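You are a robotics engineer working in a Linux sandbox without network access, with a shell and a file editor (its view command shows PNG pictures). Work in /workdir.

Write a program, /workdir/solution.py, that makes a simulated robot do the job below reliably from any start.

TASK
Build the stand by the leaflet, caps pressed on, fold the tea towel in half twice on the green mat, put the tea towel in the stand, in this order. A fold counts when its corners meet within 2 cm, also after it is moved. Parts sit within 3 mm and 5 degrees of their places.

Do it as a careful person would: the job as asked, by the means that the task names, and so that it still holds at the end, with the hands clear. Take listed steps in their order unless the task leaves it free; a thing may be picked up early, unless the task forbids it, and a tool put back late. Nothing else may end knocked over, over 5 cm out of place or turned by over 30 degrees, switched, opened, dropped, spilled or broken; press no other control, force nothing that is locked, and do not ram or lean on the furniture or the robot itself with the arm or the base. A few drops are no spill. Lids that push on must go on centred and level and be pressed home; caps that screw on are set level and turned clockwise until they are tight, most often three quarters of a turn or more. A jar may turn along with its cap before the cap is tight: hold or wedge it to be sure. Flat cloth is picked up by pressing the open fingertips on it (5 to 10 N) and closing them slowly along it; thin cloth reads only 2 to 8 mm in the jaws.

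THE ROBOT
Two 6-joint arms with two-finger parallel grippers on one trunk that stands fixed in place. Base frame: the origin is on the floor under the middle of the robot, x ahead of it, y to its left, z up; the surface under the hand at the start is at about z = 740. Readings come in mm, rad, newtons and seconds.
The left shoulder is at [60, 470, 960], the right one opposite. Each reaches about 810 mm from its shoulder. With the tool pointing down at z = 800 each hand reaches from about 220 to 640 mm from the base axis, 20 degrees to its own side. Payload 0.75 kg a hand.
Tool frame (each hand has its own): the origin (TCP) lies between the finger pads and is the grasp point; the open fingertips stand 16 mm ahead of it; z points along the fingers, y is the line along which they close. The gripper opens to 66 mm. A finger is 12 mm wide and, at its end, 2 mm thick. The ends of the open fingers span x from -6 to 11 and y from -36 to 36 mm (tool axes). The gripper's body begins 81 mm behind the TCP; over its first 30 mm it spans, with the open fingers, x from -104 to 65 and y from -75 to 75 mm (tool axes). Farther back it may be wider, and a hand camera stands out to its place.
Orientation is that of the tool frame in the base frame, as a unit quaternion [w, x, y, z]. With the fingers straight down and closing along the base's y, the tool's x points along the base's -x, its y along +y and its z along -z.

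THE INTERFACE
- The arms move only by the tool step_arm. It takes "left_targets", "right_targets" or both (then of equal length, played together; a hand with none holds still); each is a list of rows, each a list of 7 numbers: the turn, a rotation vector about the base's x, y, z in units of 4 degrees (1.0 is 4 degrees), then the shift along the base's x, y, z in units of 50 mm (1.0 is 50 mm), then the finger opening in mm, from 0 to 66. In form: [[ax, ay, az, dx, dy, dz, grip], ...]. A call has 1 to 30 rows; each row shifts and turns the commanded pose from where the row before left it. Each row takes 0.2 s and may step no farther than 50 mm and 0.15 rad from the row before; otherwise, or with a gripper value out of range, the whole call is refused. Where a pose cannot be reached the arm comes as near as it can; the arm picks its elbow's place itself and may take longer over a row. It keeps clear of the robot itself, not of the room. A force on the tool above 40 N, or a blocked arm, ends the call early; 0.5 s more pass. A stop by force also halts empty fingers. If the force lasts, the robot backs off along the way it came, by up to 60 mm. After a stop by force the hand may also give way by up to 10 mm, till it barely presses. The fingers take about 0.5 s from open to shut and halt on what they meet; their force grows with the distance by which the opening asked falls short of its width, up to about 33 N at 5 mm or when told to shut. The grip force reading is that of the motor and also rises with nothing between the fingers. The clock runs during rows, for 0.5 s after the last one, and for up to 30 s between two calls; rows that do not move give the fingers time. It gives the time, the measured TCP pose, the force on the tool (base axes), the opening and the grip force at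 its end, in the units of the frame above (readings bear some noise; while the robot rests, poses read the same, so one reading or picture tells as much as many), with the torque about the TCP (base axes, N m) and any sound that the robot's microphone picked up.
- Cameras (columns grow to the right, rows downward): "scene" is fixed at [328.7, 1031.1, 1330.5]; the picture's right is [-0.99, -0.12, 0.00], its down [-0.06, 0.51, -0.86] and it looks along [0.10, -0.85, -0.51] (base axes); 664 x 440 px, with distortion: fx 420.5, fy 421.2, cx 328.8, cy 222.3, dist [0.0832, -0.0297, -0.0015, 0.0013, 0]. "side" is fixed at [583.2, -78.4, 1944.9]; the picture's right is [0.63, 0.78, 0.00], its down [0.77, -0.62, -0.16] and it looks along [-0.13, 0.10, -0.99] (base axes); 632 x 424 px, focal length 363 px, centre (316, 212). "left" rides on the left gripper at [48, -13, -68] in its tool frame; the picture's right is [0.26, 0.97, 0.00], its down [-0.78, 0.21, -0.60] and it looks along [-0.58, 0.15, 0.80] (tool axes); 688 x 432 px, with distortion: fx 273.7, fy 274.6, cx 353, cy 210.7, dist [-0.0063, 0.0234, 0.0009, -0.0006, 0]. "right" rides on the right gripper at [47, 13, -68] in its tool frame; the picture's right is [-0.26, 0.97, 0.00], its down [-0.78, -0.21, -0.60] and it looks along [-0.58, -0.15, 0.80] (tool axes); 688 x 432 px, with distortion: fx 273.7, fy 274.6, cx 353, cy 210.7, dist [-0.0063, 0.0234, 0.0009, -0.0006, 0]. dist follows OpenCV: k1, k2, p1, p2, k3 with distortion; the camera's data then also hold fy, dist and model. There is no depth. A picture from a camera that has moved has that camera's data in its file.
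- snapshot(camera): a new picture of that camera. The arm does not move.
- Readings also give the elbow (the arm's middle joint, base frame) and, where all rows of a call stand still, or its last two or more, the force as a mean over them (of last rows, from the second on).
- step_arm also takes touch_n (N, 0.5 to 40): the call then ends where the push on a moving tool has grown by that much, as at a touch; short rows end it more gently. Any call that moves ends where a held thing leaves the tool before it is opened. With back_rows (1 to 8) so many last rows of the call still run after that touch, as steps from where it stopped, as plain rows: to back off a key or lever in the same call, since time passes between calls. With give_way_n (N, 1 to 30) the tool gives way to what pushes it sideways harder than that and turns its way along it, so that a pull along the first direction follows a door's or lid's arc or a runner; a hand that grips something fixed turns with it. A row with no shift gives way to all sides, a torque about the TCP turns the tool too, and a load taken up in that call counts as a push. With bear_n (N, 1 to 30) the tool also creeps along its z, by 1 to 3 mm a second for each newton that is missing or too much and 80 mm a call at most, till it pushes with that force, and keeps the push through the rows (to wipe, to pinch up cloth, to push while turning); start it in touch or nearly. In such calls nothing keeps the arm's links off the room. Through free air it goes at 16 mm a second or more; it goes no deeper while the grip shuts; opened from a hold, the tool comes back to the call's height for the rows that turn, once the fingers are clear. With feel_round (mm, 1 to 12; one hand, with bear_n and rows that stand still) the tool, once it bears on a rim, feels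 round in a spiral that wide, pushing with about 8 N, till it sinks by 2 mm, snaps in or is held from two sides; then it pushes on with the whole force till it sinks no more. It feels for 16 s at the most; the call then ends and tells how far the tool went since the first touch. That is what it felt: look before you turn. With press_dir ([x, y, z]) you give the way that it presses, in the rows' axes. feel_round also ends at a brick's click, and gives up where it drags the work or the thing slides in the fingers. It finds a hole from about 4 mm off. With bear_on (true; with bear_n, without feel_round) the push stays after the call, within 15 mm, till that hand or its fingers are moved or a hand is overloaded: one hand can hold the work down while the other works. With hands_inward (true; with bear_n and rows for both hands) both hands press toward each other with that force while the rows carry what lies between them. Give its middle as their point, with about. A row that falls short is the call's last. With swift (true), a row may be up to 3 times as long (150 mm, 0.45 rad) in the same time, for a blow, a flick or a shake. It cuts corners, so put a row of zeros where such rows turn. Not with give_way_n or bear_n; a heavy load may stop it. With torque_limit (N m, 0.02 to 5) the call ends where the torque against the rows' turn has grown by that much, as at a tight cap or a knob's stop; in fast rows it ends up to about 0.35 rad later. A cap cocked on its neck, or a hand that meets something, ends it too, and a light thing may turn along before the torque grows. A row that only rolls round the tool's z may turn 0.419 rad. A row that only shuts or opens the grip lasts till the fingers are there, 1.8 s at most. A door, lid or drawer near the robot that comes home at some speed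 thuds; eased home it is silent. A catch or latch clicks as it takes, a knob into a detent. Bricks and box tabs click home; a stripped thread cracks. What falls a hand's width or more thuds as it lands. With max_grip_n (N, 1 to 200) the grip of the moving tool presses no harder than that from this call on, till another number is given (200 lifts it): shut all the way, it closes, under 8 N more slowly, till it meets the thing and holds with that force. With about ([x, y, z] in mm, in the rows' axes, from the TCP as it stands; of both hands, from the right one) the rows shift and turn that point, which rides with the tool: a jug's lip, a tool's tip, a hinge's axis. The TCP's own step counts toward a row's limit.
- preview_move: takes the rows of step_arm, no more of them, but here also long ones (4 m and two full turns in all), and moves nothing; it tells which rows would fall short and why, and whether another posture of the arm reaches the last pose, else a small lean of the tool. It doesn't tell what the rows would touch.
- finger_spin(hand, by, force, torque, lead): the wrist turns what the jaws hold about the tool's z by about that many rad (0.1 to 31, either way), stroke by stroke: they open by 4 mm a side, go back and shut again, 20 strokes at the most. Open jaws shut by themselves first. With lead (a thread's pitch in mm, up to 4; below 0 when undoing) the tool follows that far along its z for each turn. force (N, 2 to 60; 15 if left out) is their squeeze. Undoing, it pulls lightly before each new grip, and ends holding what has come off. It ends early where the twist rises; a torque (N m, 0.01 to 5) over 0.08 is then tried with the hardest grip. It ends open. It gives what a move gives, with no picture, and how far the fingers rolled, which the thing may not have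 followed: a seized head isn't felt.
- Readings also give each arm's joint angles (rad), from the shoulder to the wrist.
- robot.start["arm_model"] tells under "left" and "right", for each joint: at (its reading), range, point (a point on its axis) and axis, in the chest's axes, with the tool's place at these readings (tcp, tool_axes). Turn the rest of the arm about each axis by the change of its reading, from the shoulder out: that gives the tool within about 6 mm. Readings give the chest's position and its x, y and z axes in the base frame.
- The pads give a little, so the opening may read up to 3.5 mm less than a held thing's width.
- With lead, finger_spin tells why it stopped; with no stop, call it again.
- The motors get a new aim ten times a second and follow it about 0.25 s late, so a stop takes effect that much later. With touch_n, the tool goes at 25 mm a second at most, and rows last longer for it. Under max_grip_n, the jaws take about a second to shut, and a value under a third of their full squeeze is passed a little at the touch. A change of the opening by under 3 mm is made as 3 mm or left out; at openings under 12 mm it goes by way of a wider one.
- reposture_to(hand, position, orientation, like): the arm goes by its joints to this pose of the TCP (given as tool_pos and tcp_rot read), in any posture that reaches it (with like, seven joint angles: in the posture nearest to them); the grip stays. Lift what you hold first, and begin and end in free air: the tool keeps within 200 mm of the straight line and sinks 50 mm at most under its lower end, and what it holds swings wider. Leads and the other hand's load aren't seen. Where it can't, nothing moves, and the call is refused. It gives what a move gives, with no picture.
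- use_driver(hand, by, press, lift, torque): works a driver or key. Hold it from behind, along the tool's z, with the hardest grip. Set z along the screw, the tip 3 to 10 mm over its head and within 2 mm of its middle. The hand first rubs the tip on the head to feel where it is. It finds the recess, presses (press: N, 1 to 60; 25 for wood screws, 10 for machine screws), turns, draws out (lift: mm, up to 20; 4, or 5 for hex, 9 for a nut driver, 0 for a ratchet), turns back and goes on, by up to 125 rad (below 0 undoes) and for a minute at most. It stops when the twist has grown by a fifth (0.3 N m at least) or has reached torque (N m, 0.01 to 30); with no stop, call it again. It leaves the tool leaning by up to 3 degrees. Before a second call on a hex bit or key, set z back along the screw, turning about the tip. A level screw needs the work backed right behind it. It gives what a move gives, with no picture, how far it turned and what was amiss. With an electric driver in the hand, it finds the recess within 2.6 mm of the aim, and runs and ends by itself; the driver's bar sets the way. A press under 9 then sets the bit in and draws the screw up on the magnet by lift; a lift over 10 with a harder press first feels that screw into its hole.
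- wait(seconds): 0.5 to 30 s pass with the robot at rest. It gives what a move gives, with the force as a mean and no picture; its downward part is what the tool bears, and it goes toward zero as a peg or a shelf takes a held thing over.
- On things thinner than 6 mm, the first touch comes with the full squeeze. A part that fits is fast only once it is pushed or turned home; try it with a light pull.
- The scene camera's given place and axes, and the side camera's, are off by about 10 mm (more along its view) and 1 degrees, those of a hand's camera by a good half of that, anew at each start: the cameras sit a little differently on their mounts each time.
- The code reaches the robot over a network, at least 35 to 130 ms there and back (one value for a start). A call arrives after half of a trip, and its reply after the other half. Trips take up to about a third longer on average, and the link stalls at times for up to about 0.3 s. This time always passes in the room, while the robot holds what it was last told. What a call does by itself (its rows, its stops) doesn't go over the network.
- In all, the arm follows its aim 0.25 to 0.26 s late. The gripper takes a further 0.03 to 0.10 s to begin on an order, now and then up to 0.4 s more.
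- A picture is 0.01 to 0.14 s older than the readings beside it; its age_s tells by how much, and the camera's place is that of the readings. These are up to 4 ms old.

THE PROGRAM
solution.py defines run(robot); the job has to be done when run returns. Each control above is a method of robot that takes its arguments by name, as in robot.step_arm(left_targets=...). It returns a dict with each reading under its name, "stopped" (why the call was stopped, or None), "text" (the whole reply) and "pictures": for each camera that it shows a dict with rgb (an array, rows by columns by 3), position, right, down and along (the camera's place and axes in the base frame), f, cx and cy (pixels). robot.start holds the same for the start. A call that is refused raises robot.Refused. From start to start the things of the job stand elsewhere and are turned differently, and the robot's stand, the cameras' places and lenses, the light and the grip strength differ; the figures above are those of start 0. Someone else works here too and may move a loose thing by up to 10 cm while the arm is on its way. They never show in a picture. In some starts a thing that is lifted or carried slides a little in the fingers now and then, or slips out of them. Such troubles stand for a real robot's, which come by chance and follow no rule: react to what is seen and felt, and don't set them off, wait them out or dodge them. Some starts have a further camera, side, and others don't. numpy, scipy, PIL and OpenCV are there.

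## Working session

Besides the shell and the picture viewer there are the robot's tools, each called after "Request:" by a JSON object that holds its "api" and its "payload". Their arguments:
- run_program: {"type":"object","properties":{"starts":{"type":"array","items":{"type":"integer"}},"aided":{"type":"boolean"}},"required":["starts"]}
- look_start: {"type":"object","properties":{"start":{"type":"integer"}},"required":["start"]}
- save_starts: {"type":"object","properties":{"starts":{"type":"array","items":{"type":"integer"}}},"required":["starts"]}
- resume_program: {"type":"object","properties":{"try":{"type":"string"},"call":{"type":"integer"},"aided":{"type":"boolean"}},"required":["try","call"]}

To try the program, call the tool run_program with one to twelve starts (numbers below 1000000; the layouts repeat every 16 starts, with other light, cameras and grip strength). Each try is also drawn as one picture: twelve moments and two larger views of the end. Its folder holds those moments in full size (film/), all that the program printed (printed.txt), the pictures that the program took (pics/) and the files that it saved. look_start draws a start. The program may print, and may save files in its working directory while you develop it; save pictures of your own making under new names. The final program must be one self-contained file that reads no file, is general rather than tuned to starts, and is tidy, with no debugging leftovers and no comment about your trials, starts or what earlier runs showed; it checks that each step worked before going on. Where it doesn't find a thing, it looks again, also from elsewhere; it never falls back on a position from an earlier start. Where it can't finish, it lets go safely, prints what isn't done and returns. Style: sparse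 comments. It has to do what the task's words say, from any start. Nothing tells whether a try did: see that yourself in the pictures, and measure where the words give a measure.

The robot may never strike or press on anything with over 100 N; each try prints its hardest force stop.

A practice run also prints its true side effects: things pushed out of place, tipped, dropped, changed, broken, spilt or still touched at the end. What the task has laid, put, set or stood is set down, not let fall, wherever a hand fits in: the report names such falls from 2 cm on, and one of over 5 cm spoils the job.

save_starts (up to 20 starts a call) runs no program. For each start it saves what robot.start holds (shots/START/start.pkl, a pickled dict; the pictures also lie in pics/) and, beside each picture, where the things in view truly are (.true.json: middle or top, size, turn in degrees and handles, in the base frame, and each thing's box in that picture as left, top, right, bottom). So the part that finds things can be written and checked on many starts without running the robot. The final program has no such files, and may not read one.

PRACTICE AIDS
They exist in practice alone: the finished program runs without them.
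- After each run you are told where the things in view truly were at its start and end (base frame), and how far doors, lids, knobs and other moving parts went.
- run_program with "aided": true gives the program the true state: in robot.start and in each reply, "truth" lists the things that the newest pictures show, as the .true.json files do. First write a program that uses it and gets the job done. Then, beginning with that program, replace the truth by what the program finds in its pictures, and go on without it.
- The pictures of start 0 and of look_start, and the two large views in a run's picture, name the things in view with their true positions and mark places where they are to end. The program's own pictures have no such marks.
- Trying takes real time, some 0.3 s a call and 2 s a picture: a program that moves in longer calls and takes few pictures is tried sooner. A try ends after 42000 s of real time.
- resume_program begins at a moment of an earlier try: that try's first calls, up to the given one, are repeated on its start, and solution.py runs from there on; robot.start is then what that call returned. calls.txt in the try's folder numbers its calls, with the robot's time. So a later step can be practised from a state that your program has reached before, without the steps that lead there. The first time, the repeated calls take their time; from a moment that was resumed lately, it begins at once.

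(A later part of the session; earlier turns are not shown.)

```bash
cd /workdir && for s in 11 43 59 75 91; do echo == $s; grep -E "^(PEEK|   F )" runs/141_start$s/log.txt | sed 's/ gaps.*//' | paste - - | sed 's/  */ /g' | awk '{$1="";$2="";print}' | sed 's/\] \[[^]]*\] \[/] [/' | cut -c1-150 | sed -n '2,5p;7p'; done
```

```text
== 11
  u20 [[274,175,741],[357,-207,764],[626,-172,741],[547,222,741]] F [ 0.9 1.4 -2.1] [-1.24 0.17 18.47] [764.0]
  u40 [[274,175,741],[357,-207,764],[626,-172,741],[547,222,741]] F [ 0.5 0.9 -3.4] [-0.19 0.54 37.38] [764.0]
  u60 [[274,175,741],[357,-207,764],[626,-172,741],[547,222,741]] F [ 0.6 0.2 -2.8] [ 0.06 0.89 58.46] [764.0]
  u80 [[274,175,741],[357,-207,764],[626,-172,741],[547,222,741]] F [ 0.5 -0.2 -3.1] [-0.36 1.35 78.78] [764.0]
  away70 [[274,175,741],[357,-207,764],[626,-172,741],[547,222,741]] F [ 4.3 1. -2.1] [ -4.21 -70.02 11.02] [764.0]
== 43
  u20 [[275,173,741],[354,-206,764],[623,-175,741],[548,219,741]] F [-0.2 -0.2 -2.6] [-2.41 1.15 18.19] [764.0]
  u40 [[275,173,741],[354,-206,764],[623,-175,741],[548,219,741]] F [ 0.6 0.1 -3.3] [-1.38 1.53 37.96] [764.0]
  u60 [[275,173,741],[354,-206,764],[623,-175,741],[548,219,741]] F [ 0.8 -0.1 -2.5] [-0.72 1.67 58.21] [764.0]
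  u80 [[275,173,741],[354,-206,764],[623,-175,741],[548,219,741]] F [ 0.6 -0.8 -3.6] [-0.04 1.87 77.77] [764.0]
  away70 [[275,173,741],[354,-206,764],[623,-175,741],[548,219,741]] F [ 3.3 1.5 -1.8] [ -4.78 -69.84 11.36] [764.0]
== 59
  u20 [[274,174,741],[358,-207,765],[626,-173,741],[547,221,741]] F [ 0.5 0.4 -3.6] [-0.17 -2.23 18.61] [765.0]
  u40 [[274,174,741],[358,-207,765],[626,-173,741],[547,221,741]] F [ 0.2 1.3 -2.9] [ 0.46 -2.61 38.74] [765.0]
  u60 [[274,174,741],[358,-207,765],[626,-173,741],[547,221,741]] F [ 0.5 0.3 -2.9] [ 1.31 -1.99 59.08] [765.0]
  u80 [[274,174,741],[358,-207,765],[626,-173,741],[547,221,741]] F [ 0. -0.1 -2.4] [ 0.98 -2.22 79.28] [765.0]
  away70 [[274,174,741],[358,-207,765],[626,-173,741],[547,221,741]] F [ 4.2 1.3 -2.3] [ -4.49 -70.16 11.03] [765.0]
== 75
  u20 [[274,174,741],[358,-208,765],[627,-173,741],[547,221,741]] F [-0.2 -0.6 -3.9] [-0.25 -2.6 18.42] [765.0]
  u40 [[274,174,741],[358,-208,765],[627,-173,741],[547,221,741]] F [-0.5 -0.6 -3.2] [ 0.38 -2.36 38.85] [765.0]
  u60 [[274,174,741],[358,-208,765],[627,-173,741],[547,221,741]] F [ 0.4 -0.5 -2.8] [ 0.24 -2.2 58.83] [765.0]
  u80 [[274,174,741],[358,-208,765],[627,-173,741],[547,221,741]] F [-0.1 0. -2.6] [-0.01 -2.46 78.8 ] [765.0]
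  away70 [[274,174,741],[358,-208,765],[627,-173,741],[547,221,741]] F [ 3.8 1.4 -2.2] [ -3.19 -69.72 11.59] [765.0]
== 91
  u20 [[274,174,741],[357,-207,765],[627,-173,741],[547,221,741]] F [ 0. 0.5 -2.5] [-1.21 -0.21 18.51] [765.0]
  u40 [[274,174,741],[357,-207,765],[627,-173,741],[547,221,741]] F [ 0.2 -0.3 -3.5] [-1.27 0.36 38.08] [765.0]
  u60 [[274,174,741],[357,-207,765],[627,-173,741],[547,221,741]] F [ 0.2 0.6 -2.7] [-0.1 1.18 58.83] [765.0]
  u80 [[274,174,741],[357,-207,765],[627,-173,741],[547,221,741]] F [ 0. 0.2 -3. ] [ 0.9 1.6 78.21] [765.0]
  away70 [[274,174,741],[357,-207,765],[627,-173,741],[547,221,741]] F [ 3.2 1.9 -1.6] [ -4.66 -70.66 11.76] [765.0]
```

```bash
cd /workdir && python3 - <<'E'
exec(open('dev/ed.py').read())
sub('src/h_towel.py',
("""        towel = self.free_towel()
        if self.gap_to_base(towel) < 5:
            spot = apply(towel, [10, 60, 0])
            self.hold_down(self.left, over(self.left, spot, self.left.natural_heading(spot), rad(10)), 12)
        self.park_board()
""","""        clings = self.gap_to_base(self.free_towel()) < 5
        if clings:
            spot = at_height(apply(self.stand, [0, 225, 0]), CLOTH)
            self.hold_down(self.left, over(self.left, spot, self.left.natural_heading(spot), rad(10)))
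        self.park_board(24 if clings else 2)
"""),
("""    def hold_down(self, arm, pose, force):
        self.travel(arm, raised(pose, 70), raised(pose, 21), height=CLOTH + 80)
        self.move(arm, pose, speed=30)
        self.move_together({arm: [pose] * 3}, speed=0, push={arm: -force * UP})
""","""    def hold_down(self, arm, pose):
        self.travel(arm, raised(pose, 70), raised(pose, 21), height=CLOTH + 80, opening=8)
        self.move(arm, pose, speed=30)
        self.move_together({arm: [pose] * 3}, speed=0, push={arm: -8 * UP})
"""),
("""        self.right.grip = 8
        self.hold_down(self.right, pin, 8)
""","""        self.hold_down(self.right, pin)
"""))
sub('src/g_build.py',
("""    def park_board(self):
        \"\"\"Takes the price board out between the dowels to a bare spot of the table.\"\"\"
""","""    def park_board(self, lift):
        \"\"\"Eases the price board up by lift and takes it out between the dowels to a bare spot of the table.\"\"\"
"""),
("""        try:
            self.put(arm, held, spot, height,""","""        try:
            self.move(arm, raised(arm.goal, lift), speed=8)
            self.put(arm, held, spot, height,"""))
E
grep -nE "^(BAR price|TAKE right price|TROUBLE|   STOP|   SOUND)" runs/139_start230/log.txt | head -12 | cut -c1-200; cd dev; python3 - <<'E'
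from lib import *
import re
for d in sorted(glob.glob('/workdir/runs/*')):
    try: L=open(d+'/log.txt').read().split('\n')
    except: continue
    last=None;n=0
    for l in L:
        if l.startswith('TAKE'): last=l; n+='price' in l
        if 'STOP' in l and 'left the tool' in l and last and 'price' in last:
            b=None
            try:
              for e in raw_records(d):
                if e[0]=='shot': b=[t for t in e[8] or [] if t['name']=='price board'] or b
                if e[0]=='stand': st=e[2]
            except: pass
            print(d[14:],n,b and (b[0]['centre'],b[0]['yaw'],b[0]['tilt']),xyy(st)); last=None
E
cat /workdir/runs/*/log.txt | grep -c "^TAKE right price"; cat /workdir/runs/*/log.txt | grep -c "^TAKE"
```

```text
38:BAR price board [ 427.71 -327.24  751.35] 103.29 0.87 1
39:TAKE right price board 6.8 [ 0.02 -1.1  46.18] [-0.  0.]
122:   STOP stopped in row 5 (right hand): the held thing left the tool; the commanded pose is now the measured one []
123:TROUBLE 243 a move was stopped: stopped in row 5 (right hand): the held thing left the tool; the commanded pose is now the measured one | add fetch_and_mount mount check_stand look travel move mov
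340:BAR price board [ 484.68 -510.66  738.41] 12.83 0.81 1
343:TAKE right price board 6.8 [-2.07  0.23 46.43] [-0.  0.]
346:   STOP stopped in row 8 (right hand): the held thing left the tool; the commanded pose is now the measured one []
347:TROUBLE 600 a move was stopped: stopped in row 8 (right hand): the held thing left the tool; the commanded pose is now the measured one | add fetch_and_mount mount check_stand look travel move mov
355:BAR price board [ 471.56 -511.86  740.  ] 13.29 0.0 1
358:BAR price board [ 442.25 -498.82  739.01] -171.37 0.42 1
361:BAR price board [ 442.25 -498.82  739.01] -171.37 0.42 1
362:TROUBLE 618 a price board is not where it was | add fetch_and_mount take_to_mount measure
222
2229Traceback (most recent call last):
  File "<stdin>", line 16, in <module>
NameError: name 'st' is not defined. Did you mean: 'set'?
```

```bash
cd /workdir/dev; cat > t114.py <<'E'
# all slips: thing, function, time since take, height
from lib import *
import re
for d in sorted(sum([glob.glob(f'/workdir/runs/{r}*') for r in sys.argv[1:]],[])):
    try: L=open(d+'/log.txt').read().split('\n')
    except: continue
    last=None
    for i,l in enumerate(L):
        if l.startswith(('TAKE','PINCH','SCOOP')): last=l
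        if l.startswith('TROUBLE') and 'left the tool' in l:
            n=int(l.split()[1]); b=None; st=None
            if 'price' in last:
              for e in raw_records(d):
                if e[0]=='shot' and e[1]<n+22: b=[t for t in e[8] or [] if t['name']=='price board'] or b
                if e[0]=='stand': st=e[2]
              b=(b[0]['centre'] if st is None else apply(inverse(st),b[0]['centre']).round(),b[0]['yaw'],b[0]['tilt'])
            print(d[14:],n,' '.join(last.split()[:3]),'|',' '.join(l.split('|')[1].split()[-6:-2]),b or '')
E
python3 t114.py 12 13
```

```text
122_start144 520 TAKE right long | mount check_stand look travel 
122_start146 799 TAKE right long | mount check_stand look travel 
122_start146 1081 TAKE right long | mount check_stand look travel 
122_start149 328 TAKE left long | pass_slat lay_on_swap put travel 
122_start151 642 TAKE left long | pass_slat lay_on_swap put travel 
122_start159 336 TAKE left long | pass_slat lay_on_swap put travel 
127_start165 301 TAKE right short | mount check_stand look travel 
127_start165 374 TAKE left long | pass_slat lay_on_swap put travel 
127_start165 815 TAKE right price | mount check_stand look travel (array([ -23., -172.,   -5.]), 177.0, 97)
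127_start166 153 TAKE left long | pass_slat lay_on_swap put travel 
127_start166 326 TAKE right long | mount check_stand look travel 
127_start166 441 TAKE right long | mount check_stand look travel 
127_start172 767 TAKE right long | mount check_stand look travel 
127_start173 570 TAKE left short | pass_slat lay_on_swap put travel 
133_start183 233 TAKE right long | add mount travel 
133_start191 209 TAKE right long | pass_slat lay_on_swap put travel 
135_start198 444 TAKE right long | mount check_stand look travel 
135_start198 491 TAKE right long | mount check_stand look travel 
135_start200 411 TAKE left long | pass_slat lay_on_swap put travel 
135_start204 656 TAKE right price | mount check_stand look travel (array([  -4., -151.,   15.]), -173.0, 0)
135_start205 614 TAKE right short | mount check_stand look travel 
135_start206 341 TAKE right long | mount check_stand look travel 
138_start211 446 TAKE left long | hand_over lay_on_swap put travel 
138_start211 627 TAKE right price | mount check_stand look travel (array([-100.,   64.,  134.]), -180.0, 4)
138_start214 325 TAKE left short | hand_over lay_on_swap put travel 
138_start214 538 TAKE right long | mount check_stand look travel 
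138_start216 199 TAKE right long | add lay_on_swap put travel 
138_start216 797 TAKE left long | hand_over lay_on_swap put travel 
138_start221 154 TAKE left long | hand_over lay_on_swap put travel 
138_start221 215 TAKE right long | mount check_stand look travel 
139_start225 572 TAKE left long | hand_over lay_on_swap put travel 
139_start230 243 TAKE right long | mount check_stand look travel 
139_start230 600 TAKE right price | mount check_stand look travel (array([ -15., -182.,   -6.]), -171.0, 97)
```

```bash
cd /workdir/dev; cat e61.py; cat ../src/d_fit.py | head -60; grep -n "CHECKPOINT" ../runs/139_start230/log.txt | tail -2;  grep -n "CHECKPOINT" ../runs/127_start165/log.txt | tail -1; python3 - <<'E'
from lib import *
S=[s for s in shots('139_start230','bar') if 600<s.n<620]+[s for s in shots('127_start165','bar') if 815<s.n<845]
grid([s.rgb for s in S][:6],cols=3,labels=[s.n for s in S],scale=0.6)
E
```

```text
# resume after a trouble: RESUME = {start: (run, checkpoint tag, number of steps)}
RESUME = {181: (133, 'making room', 1), 183: (133, 'making room', 1), 206: (135, None, 1), 205: (135, None, 1), 200: (135, None, 1), 201: (135, None, 1), 204: (135, None, 1), 202: (135, None, 2)}
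def last_state(run, tag):
    found = [l for l in open(f'/workdir/runs/{run:03d}_start{start_number()}/log.txt') if l.startswith('CHECKPOINT ' + (tag or ''))][-1]
    return int(found.split(' t ')[0].split()[-1]), ' '.join(found.split(' t ')[0].split()[1:-1])
def run(robot):
    try:
        number, tag, count = RESUME[start_number()]
        call, tag = last_state(number, tag)
        job = restored(Job, robot, number, call)
        job.note(robot.start); job.slats, job.caps = [], []
        for arm in job.arms:
            arm.grip = max(arm.opening, 1)
            job.resync(arm, arm.pose)
        if start_number() == 181: job.left.tint = np.array([1.03, 1, 0.98], np.float32)
        for arm in job.arms: job.rest(arm)
        steps = job.steps(); k = [n for n, _ in steps].index(tag) + 1
        def troubled(step):
            def go():
                job.troubled = True
                step()
            return go
        job.work([(steps[k][0], troubled(steps[k][1]))] + steps[k + 1:k + count])
    except Exception:
        say(traceback.format_exc())


# ---------------------------------------------------------------- fitting shapes to edges

class Shape:
    """Blocks (low, high), upright rods (x, y, foot, top, radius) and level rings (x, y, z, radius).

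    Screens are blocks that only hide.
    """

    def __init__(self, blocks=(), rods=(), rings=(), screens=()):
        self.blocks, self.screens = np.reshape(blocks, (-1, 2, 3)), np.reshape(screens, (-1, 2, 3))
        self.rods, self.rings = rods, rings
        self.corners = [list(itertools.product(np.linspace(low[0], high[0], 15), *zip(low[1:], high[1:])))
                        for low, high in self.blocks]

    def edges(self, eye):
        """Points on the edges that eye sees, with their directions and the points of close parallel edges."""
        found = []

        def add(points, ways, owner=None, beside=None):
            others = [block for k, block in enumerate(self.blocks) if k != owner] + list(self.screens)
            free = ~hidden(points, eye, others)
            beside = points + 1e3 if beside is None else beside
            found.append(np.stack(np.broadcast_arrays(points, ways, beside), 1)[free])

        for k, (low, high) in enumerate(self.blocks):
            for along, side in itertools.product((0, 1), (0, 1)):
                across, steps = 1 - along, np.arange(low[along] + 2.5, high[along] - 2, 4.0)
                top = np.tile([low, high][side], (len(steps), 1)).astype(float)
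                top[:, along], top[:, 2] = steps, high[2]
                faces = (eye[across] - top[0, across]) * (2 * side - 1) > 0
                add(top, np.eye(3)[along], k, top - (high - low) * UP if faces else None)
        for x, y, foot, top, radius in self.rods:
            away = bearing(np.array([x, y]) - eye[:2])
            spread = np.arccos(min(radius / max(norm(eye[:2] - [x, y]), 1e-6), 1))
            if spread > 1:
                for side in (-1, 1):
                    heights = np.arange(foot + 3, top - 1, 2.5)[:, None]
                    add([x, y, 0] + radius * toward(away + side * (np.pi - spread)) + heights * UP, UP)
            turns = away + (np.pi - spread) * np.linspace(-1, 1, 12)
            add(*ring(x, y, top - 1, radius, turns))
        for x, y, z, radius in self.rings:
            add(*ring(x, y, z, radius, np.linspace(0, 2 * np.pi, int(4 * radius), endpoint=False)), 0)
        return np.concatenate(found).transpose(1, 0, 2)


def ring(x, y, z, radius, turns):
    out = np.array([toward(turn) for turn in turns])
    return [x, y, z] + radius * out, np.cross(UP, out)


def hidden(points, eye, blocks, margin=0.8):
    out = np.zeros(len(points), bool)
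    way = np.where(np.abs(eye - points) < 1e-6, 1e-6, eye - points)
    for low, high in blocks:
        first, second = (low - margin - points) / way, (high + margin - points) / way
        enters, leaves = np.minimum(first, second).max(1), np.maximum(first, second).min(1)
        out |= (enters < leaves) & (leaves > 0)
    return out
311:CHECKPOINT part 7 of the stand 545 t 952.3
337:CHECKPOINT part 8 of the stand 587 t 1029.7
371:CHECKPOINT part 8 of the stand 656 t 1174.1
```

View /workdir/view/a.png

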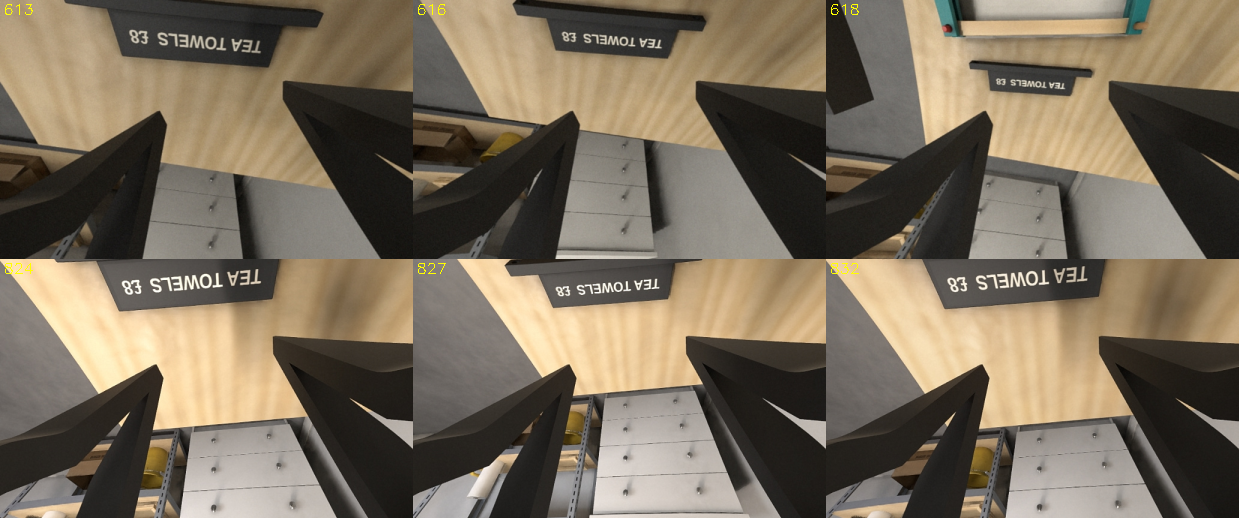

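```bash
cd /workdir && python3 - <<'E'
exec(open('dev/ed.py').read())
sub('src/e_find.py',
("""[80, 3.8, SIGN_TOP]]])
""","""[80, 3.8, SIGN_TOP]]])
FALLEN = Bar('fallen price board', DARK, 220.0, [[[-80, 5.5, 2], [80, SIGN_TOP - 5.5, 9]]], tipped=True)
"""))
between('src/e_find.py','def find_board(','    side = np.sign(apply(inverse(pose), shot.camera','''def find_board(shot, bar, near):
    """The price board, standing or fallen, within reach of a pose, and its merit. Standing, its lettering faces its own y."""
    grey = shot.smooth.max(2)
    dark = (grey < 0.42 * np.percentile(grey[shot.clear > 0], 90)) & (shot.colours == DARK)
    merits = (2.0 * cv2.morphologyEx(dark.astype(np.uint8), cv2.MORPH_CLOSE, np.ones((9, 9))) - 1) * shot.clear
    chart, half = Chart(near[:2, 3] - 250, near[:2, 3] + 250, 2.0), (80, 27) if bar is FALLEN else (108, 14)
    level = raised(best_rectangle(chart, lookup(merits, chart.pixels(shot, near[2, 3] + 15)), *half, 14, 1.0)[0], near[2, 3])
    guesses = ([pose @ frame([0, -21, 0]) for pose in (level, level @ HALF_TURN)] if bar is FALLEN
               else [level @ frame([0, across, 0]) for across in range(-15, 16, 3)])
    guesses = [search(bar.shape, guess, [shot], np.array([6, 1.5, 0, 0, 0, 1.5]), 1500) for guess in guesses]
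    options = [fit(bar.shape, guess, [shot], np.array([2, 2, 2, 0.1, 0.3, 1])) for guess in guesses]
    pose, support = max(options, key=lambda option: (merits * shot.cover(bar.shape.corners, option[0])).sum())
    filled = merits[shot.cover(bar.shape.corners, pose) > 0].mean()
    say('   filled', bar.name, float(filled))  #dev
    if bar is FALLEN:
        return pose, support * (filled > 0.6)
''')
sub('src/e_find.py',("""    filled = merits[shot.cover(BOARD.shape.corners, pose) > 0].mean()
    return pose if""","    return pose if"))
sub('src/g_build.py',
("""FLAT_VIEWS, TIPPED_VIEWS = ((190, 9, 9), (250, 9, 20), (330, 22, 15)), ((230, 9, 35), (260, 9, 28), (200, 9, 8), (230, 9, -20))
""","""FLAT_VIEWS, FALLEN_VIEWS = ((190, 9, 9), (250, 9, 20), (330, 22, 15)), ((260, 24, 5), (330, 24, 15))
TIPPED_VIEWS = (230, 9, 35), (260, 9, 28), (200, 9, 8), (230, 9, -20)
"""),
("            for view in TIPPED_VIEWS if bar.tipped else FLAT_VIEWS:","            for view in FALLEN_VIEWS if bar is FALLEN else TIPPED_VIEWS if bar.tipped else FLAT_VIEWS:"),
("""                if bar is BOARD:
                    found = [find_board(shots[-1], guess)]""","""                if bar in (BOARD, FALLEN):
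                    found = [find_board(shots[-1], bar, guess)]"""),
("""    def bring_near(self""","""    def stand_board_up(self):
        \"\"\"If the price board has fallen, the right hand holds it up by its edges for the left one to take by its faces.\"\"\"
        left, right = self.arms
        try:
            pose = self.measure(right, FALLEN, self.board)
        except Trouble:
            return
        tips = apply(pose, [45, 21, 1.5])
        if not 47 < self.grasp(right, leaned(right, tip_pose(tips, handy(right, tips, bearing(pose[:, 0]))), tips), OPEN) < 56:
            self.let_go(right)
            raise Trouble('the right hand missed the fallen price board')
        aloft, grip = frame(ROOMY + 160 * UP, rx(np.pi / 4)), tip_pose(SIGN_GRIP * UP, np.pi)
        tool = aloft @ frame([0, -SLAT_HEIGHT / 2, SLAT_WIDTH / 2], rz(np.pi) @ rx(np.pi / 2)) @ grip
        self.travel(right, aloft @ inverse(pose) @ right.pose)
        self.travel(left, shifted(tool, -90 * tool[:3, 2]), opening=40)
        self.move(left, tool, speed=50)
        self.settle(left, right, within=1.5)
        self.shoot(left, 'handover'); peek(self, 'handover')  #dev
        if not 4.5 < self.jaws(left, 0) < 11:
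            self.let_go(left, OPEN)
            raise Trouble('the left hand missed the price board')
        say('HANDOVER', left.opening, right.opening, left.force, right.force)  #dev
        self.let_go(right)
        self.rest(right)
        self.board = frame(self.swap, ACROSS)
        self.put(left, inverse(grip), self.board, CARRY['left'])
        self.rest(left)

    def bring_near(self"""),
("SIGN_TOP - 22 if bar is BOARD","SIGN_GRIP if bar is BOARD"),
)
sub('src/e_find.py',("CAP_HEIGHT, SIGN_TOP, SLATS_TOP = 19.0, 53.0, 44.0","CAP_HEIGHT, SIGN_TOP, SIGN_GRIP, SLATS_TOP = 19.0, 53.0, 31.0, 44.0"))
E
sed -n 1,6p dev/lib.py; python3 dev/build.py dev/devtools.py dev/e50.py; cd dev; cat > t115.py <<'E'
from lib import *
import solution
solution.say=lambda *a: print('    ',*[np.round(x,2) if not isinstance(x,str) else x for x in a]) if a[0].strip()=='filled' else None
for r,a,b in (('139_start230',587,620),('127_start165',800,830),('135_start204',640,670)):
    for s in [s for s in shots(r,'bar') if a<s.n<b]:
        t=[t for t in s.truth if t['name']=='price board']
        if not t: continue
        t=t[0]; p,m=find_board(s,FALLEN,frame([*t['centre'][:2],740]))
        print(r,s.n,t['tilt'],(apply(p,[0,21,0])-at_height(np.array(t['centre']),740)).round(1),round(deg(wrap(bearing(p[:,0])-rad(t['yaw']),np.pi)),1),round(deg(bearing(p[:,1]))),round(m,2))
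L,R=Arm('left',start(0)),Arm('right',start(0))
aloft, grip = frame(ROOMY + 160 * UP, rx(np.pi / 4)), tip_pose(SIGN_GRIP * UP, np.pi)
tool = aloft @ frame([0, -SLAT_HEIGHT / 2, SLAT_WIDTH / 2], rz(np.pi) @ rx(np.pi / 2)) @ grip
print(tool.round(2),L.ik(tool),L.margin(tool),L.margin(shifted(tool,-90*tool[:3,2])))
for h in (0,np.pi):
    t=aloft@tip_pose(np.array([45,21,1.5]),h); print(R.ik(t),R.margin(t),R.margin(shifted(t,-30*t[:3,2])))
E
python3 t115.py | paste - - | cut -c1-170
```

```text
import sys,glob,types,pickle,numpy as np,cv2
sol=types.ModuleType('sol'); sys.modules['sol']=sol
exec(compile(''.join(open(f).read() for f in sorted(glob.glob('/workdir/src/*.py'))),'/workdir/dev/_all.py','exec'),sol.__dict__)
open('/workdir/dev/_all.py','w').write(''.join(open(f).read() for f in sorted(glob.glob('/workdir/src/*.py'))))
from sol import *
np.set_printoptions(precision=2,suppress=True,linewidth=200)
   filled fallen price board -0.02	139_start230 590 0 [-23.3 -25.7  -1.4] -0.2 -77 0.0
   filled fallen price board 0.91	139_start230 613 97 [-4.3 -4.4 -0.9] 0.0 -81 0.58
   filled fallen price board 0.77	139_start230 616 97 [-4.3  0.6  1.6] -0.4 -81 0.39
   filled fallen price board 0.76	139_start230 618 97 [-3.7 -0.1  3.4] -0.4 -81 0.43
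   filled fallen price board -0.28	127_start165 806 0 [ -23.  -201.6   -0.4] 13.5 -89 0.0
   filled fallen price board 0.91	127_start165 824 97 [1.  5.5 1.6] 0.3 -93 0.89
   filled fallen price board 0.91	127_start165 827 97 [ 0.4  4.4 -0.1] 0.5 -93 0.69
   filled fallen price board -0.08	135_start204 648 0 [-41.1 -29.8   1.6] -1.1 -80 0.0
   filled fallen price board -0.48	135_start204 665 0 [  28.9 -194.    -0. ] -7.6 89 0.0
   filled fallen price board -0.43	135_start204 668 0 [  43.5 -199.8   -0.3] -7.4 90 0.0
[[ -1.     0.     0.   390.  ]	 [  0.     0.71  -0.71  -7.02]
 [ -0.    -0.71  -0.71 938.71]	 [  0.     0.     0.     1.  ]] [-0.79  0.49  1.48 -0.83  0.74 -0.29] 0.5888767389971055 0.7294672145263188
[0.68 0.54 1.43 0.85 0.82 0.18] 0.6347674606740088 0.7034813534581886	[ 0.68  0.54  1.43  0.85  0.82 -2.96] -0.05700749426185281 -0.05816799976067166
```

```bash
cd /workdir && python3 - <<'E'
exec(open('dev/ed.py').read())
sub('src/e_find.py',("""    say('   filled', bar.name, float(filled))  #dev
    if bar is FALLEN:
        return pose, support * (filled > 0.6)
""","""    if bar is FALLEN:
        return pose, filled * (support > 0.25)
"""))
sub('src/g_build.py',
("        tips = apply(pose, [45, 21, 1.5])\n","        tips = at_height(apply(pose, [45, 21, 0]), self.board[2, 3] + 1.5)\n"),
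("frame(ROOMY + 160 * UP, rx(np.pi / 4))","frame(ROOMY + 160 * UP, rz(-0.4) @ rx(np.pi / 4))"),
("""        self.put(left, inverse(grip), self.board, CARRY['left'])
        self.rest(left)
""","""        self.put(left, inverse(grip), self.board, CARRY['left'])
        self.rest(left)
        self.board = self.measure(right, BOARD, self.board)
"""),
("""        self.misses = 0
        guess =""","""        self.misses = 0
        if bar is BOARD and self.troubled:
            self.stand_board_up()
        guess ="""),
("""        arm, shots = self.right, self.survey_stand()
""","""        if self.board is not None:
            self.stand_board_up()
        arm, shots = self.right, self.survey_stand()
"""))
E
cd dev; python3 - <<'E'
from lib import *
L,R=Arm('left',start(0)),Arm('right',start(0))
for a in (-0.4,0.4):
  aloft, grip = frame(ROOMY + 160 * UP, rz(a)@rx(np.pi / 4)), tip_pose(SIGN_GRIP * UP, np.pi)
  tool = aloft @ frame([0, -SLAT_HEIGHT / 2, SLAT_WIDTH / 2], rz(np.pi) @ rx(np.pi / 2)) @ grip
  print(a,L.ik(tool),L.margin(tool),L.margin(shifted(tool,-90*tool[:3,2])))
  for h in (0,np.pi):
    t=aloft@tip_pose(np.array([45,21,1.5]),h); print(R.ik(t),R.margin(t),R.margin(shifted(t,-30*t[:3,2])))
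E
sed -n 598,606p ../runs/139_start230/calls.txt | cut -c1-100
```

```text
-0.4 [-0.72  0.68  1.14 -0.82  1.16 -0.05] 0.4865127529125267 0.6016310964841196
[0.75 0.39 1.68 0.75 0.44 0.57] 0.29099861718578734 0.3238331515544678
[ 0.75  0.39  1.68  0.75  0.44 -2.58] 0.29099861718578757 0.323833151554468
0.4 [-0.92  0.39  1.64 -0.49  0.38 -0.93] 0.22957756966776868 0.33653699337754994
[0.66 0.74 1.07 0.81 1.22 0.01] 0.4295758234267488 0.47005047683795775
[ 0.66  0.74  1.07  0.81  1.22 -3.13] -0.22925758214697467 -0.22692671896238314
598 1047.3 s snapshot
599 1050.0 s step_arm
600 1050.8 s reposture_to
601 1050.8 s snapshot
602 1051.6 s reposture_to
603 1052.4 s step_arm
604 1053.2 s step_arm
605 1054.1 s step_arm
606 1055.3 s step_arm
```

```bash
cd /workdir && python3 - <<'E'
exec(open('dev/ed.py').read())
sub('src/h_towel.py',
("stops=((-15, 110, 90, 0), (-30, 20, 90, 0.18), (-30, -68, 85, 0.5), (18, -92, 66, 0.8), (62, -86, 48, 1), (78, -72, 36, 1)))",
 "stops=((-20, 110, 82, 0), (-32, 25, 80, 0.2), (-22, -52, 72, 0.55), (25, -78, 58, 0.85), (62, -79, 44, 1), (84, -72, 34, 1)))"),
("""        self.move(arm, *[tip_pose(apply(self.stand, stop), first + share * turn, rad(5)) for *stop, share in P['stops']], speed=60)
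        peek(self, 'stow')  #dev
""","""        for *stop, share in P['stops']:
            self.move(arm, tip_pose(apply(self.stand, stop), first + share * turn, rad(5)), speed=60)
            peek(self, 'stow', ())  #dev
"""))
E
cat > dev/e64.py <<'E'
def topple(self, way):
    arm = self.right
    pose = self.measure(arm, BOARD, self.board)
    held = self.take(arm, BOARD, pose)
    self.put(arm, held, frame(pose[:3, 3] + 6 * UP, spin(self.stand[:3, 0] * rad(35 * way)) @ pose[:3, :3]), TABLE + 30, wider=40)
    self.rest(arm)
def run(robot):
    try:
        job = Job(robot)
        steps = job.steps()
        way = {234: 1, 236: -1, 238: 1, 240: -1}.get(start_number())
        if way:
            def again():
                job.troubled = True
                steps[11][1]()
            job.work(steps[:11] + [('topple', lambda: topple(job, way)), (steps[11][0], again)])
            job.work(steps[12:] + [('final', lambda: (peek(job, 'final'), None)[1])])
        else:
            job.work(steps + [('final', lambda: (peek(job, 'final'), None)[1])])
        say('END', job.calls, job.clock)
    except Exception:
        say(traceback.format_exc())
E
python3 dev/build.py dev/devtools.py dev/e64.py
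```

```text
(no output)
```

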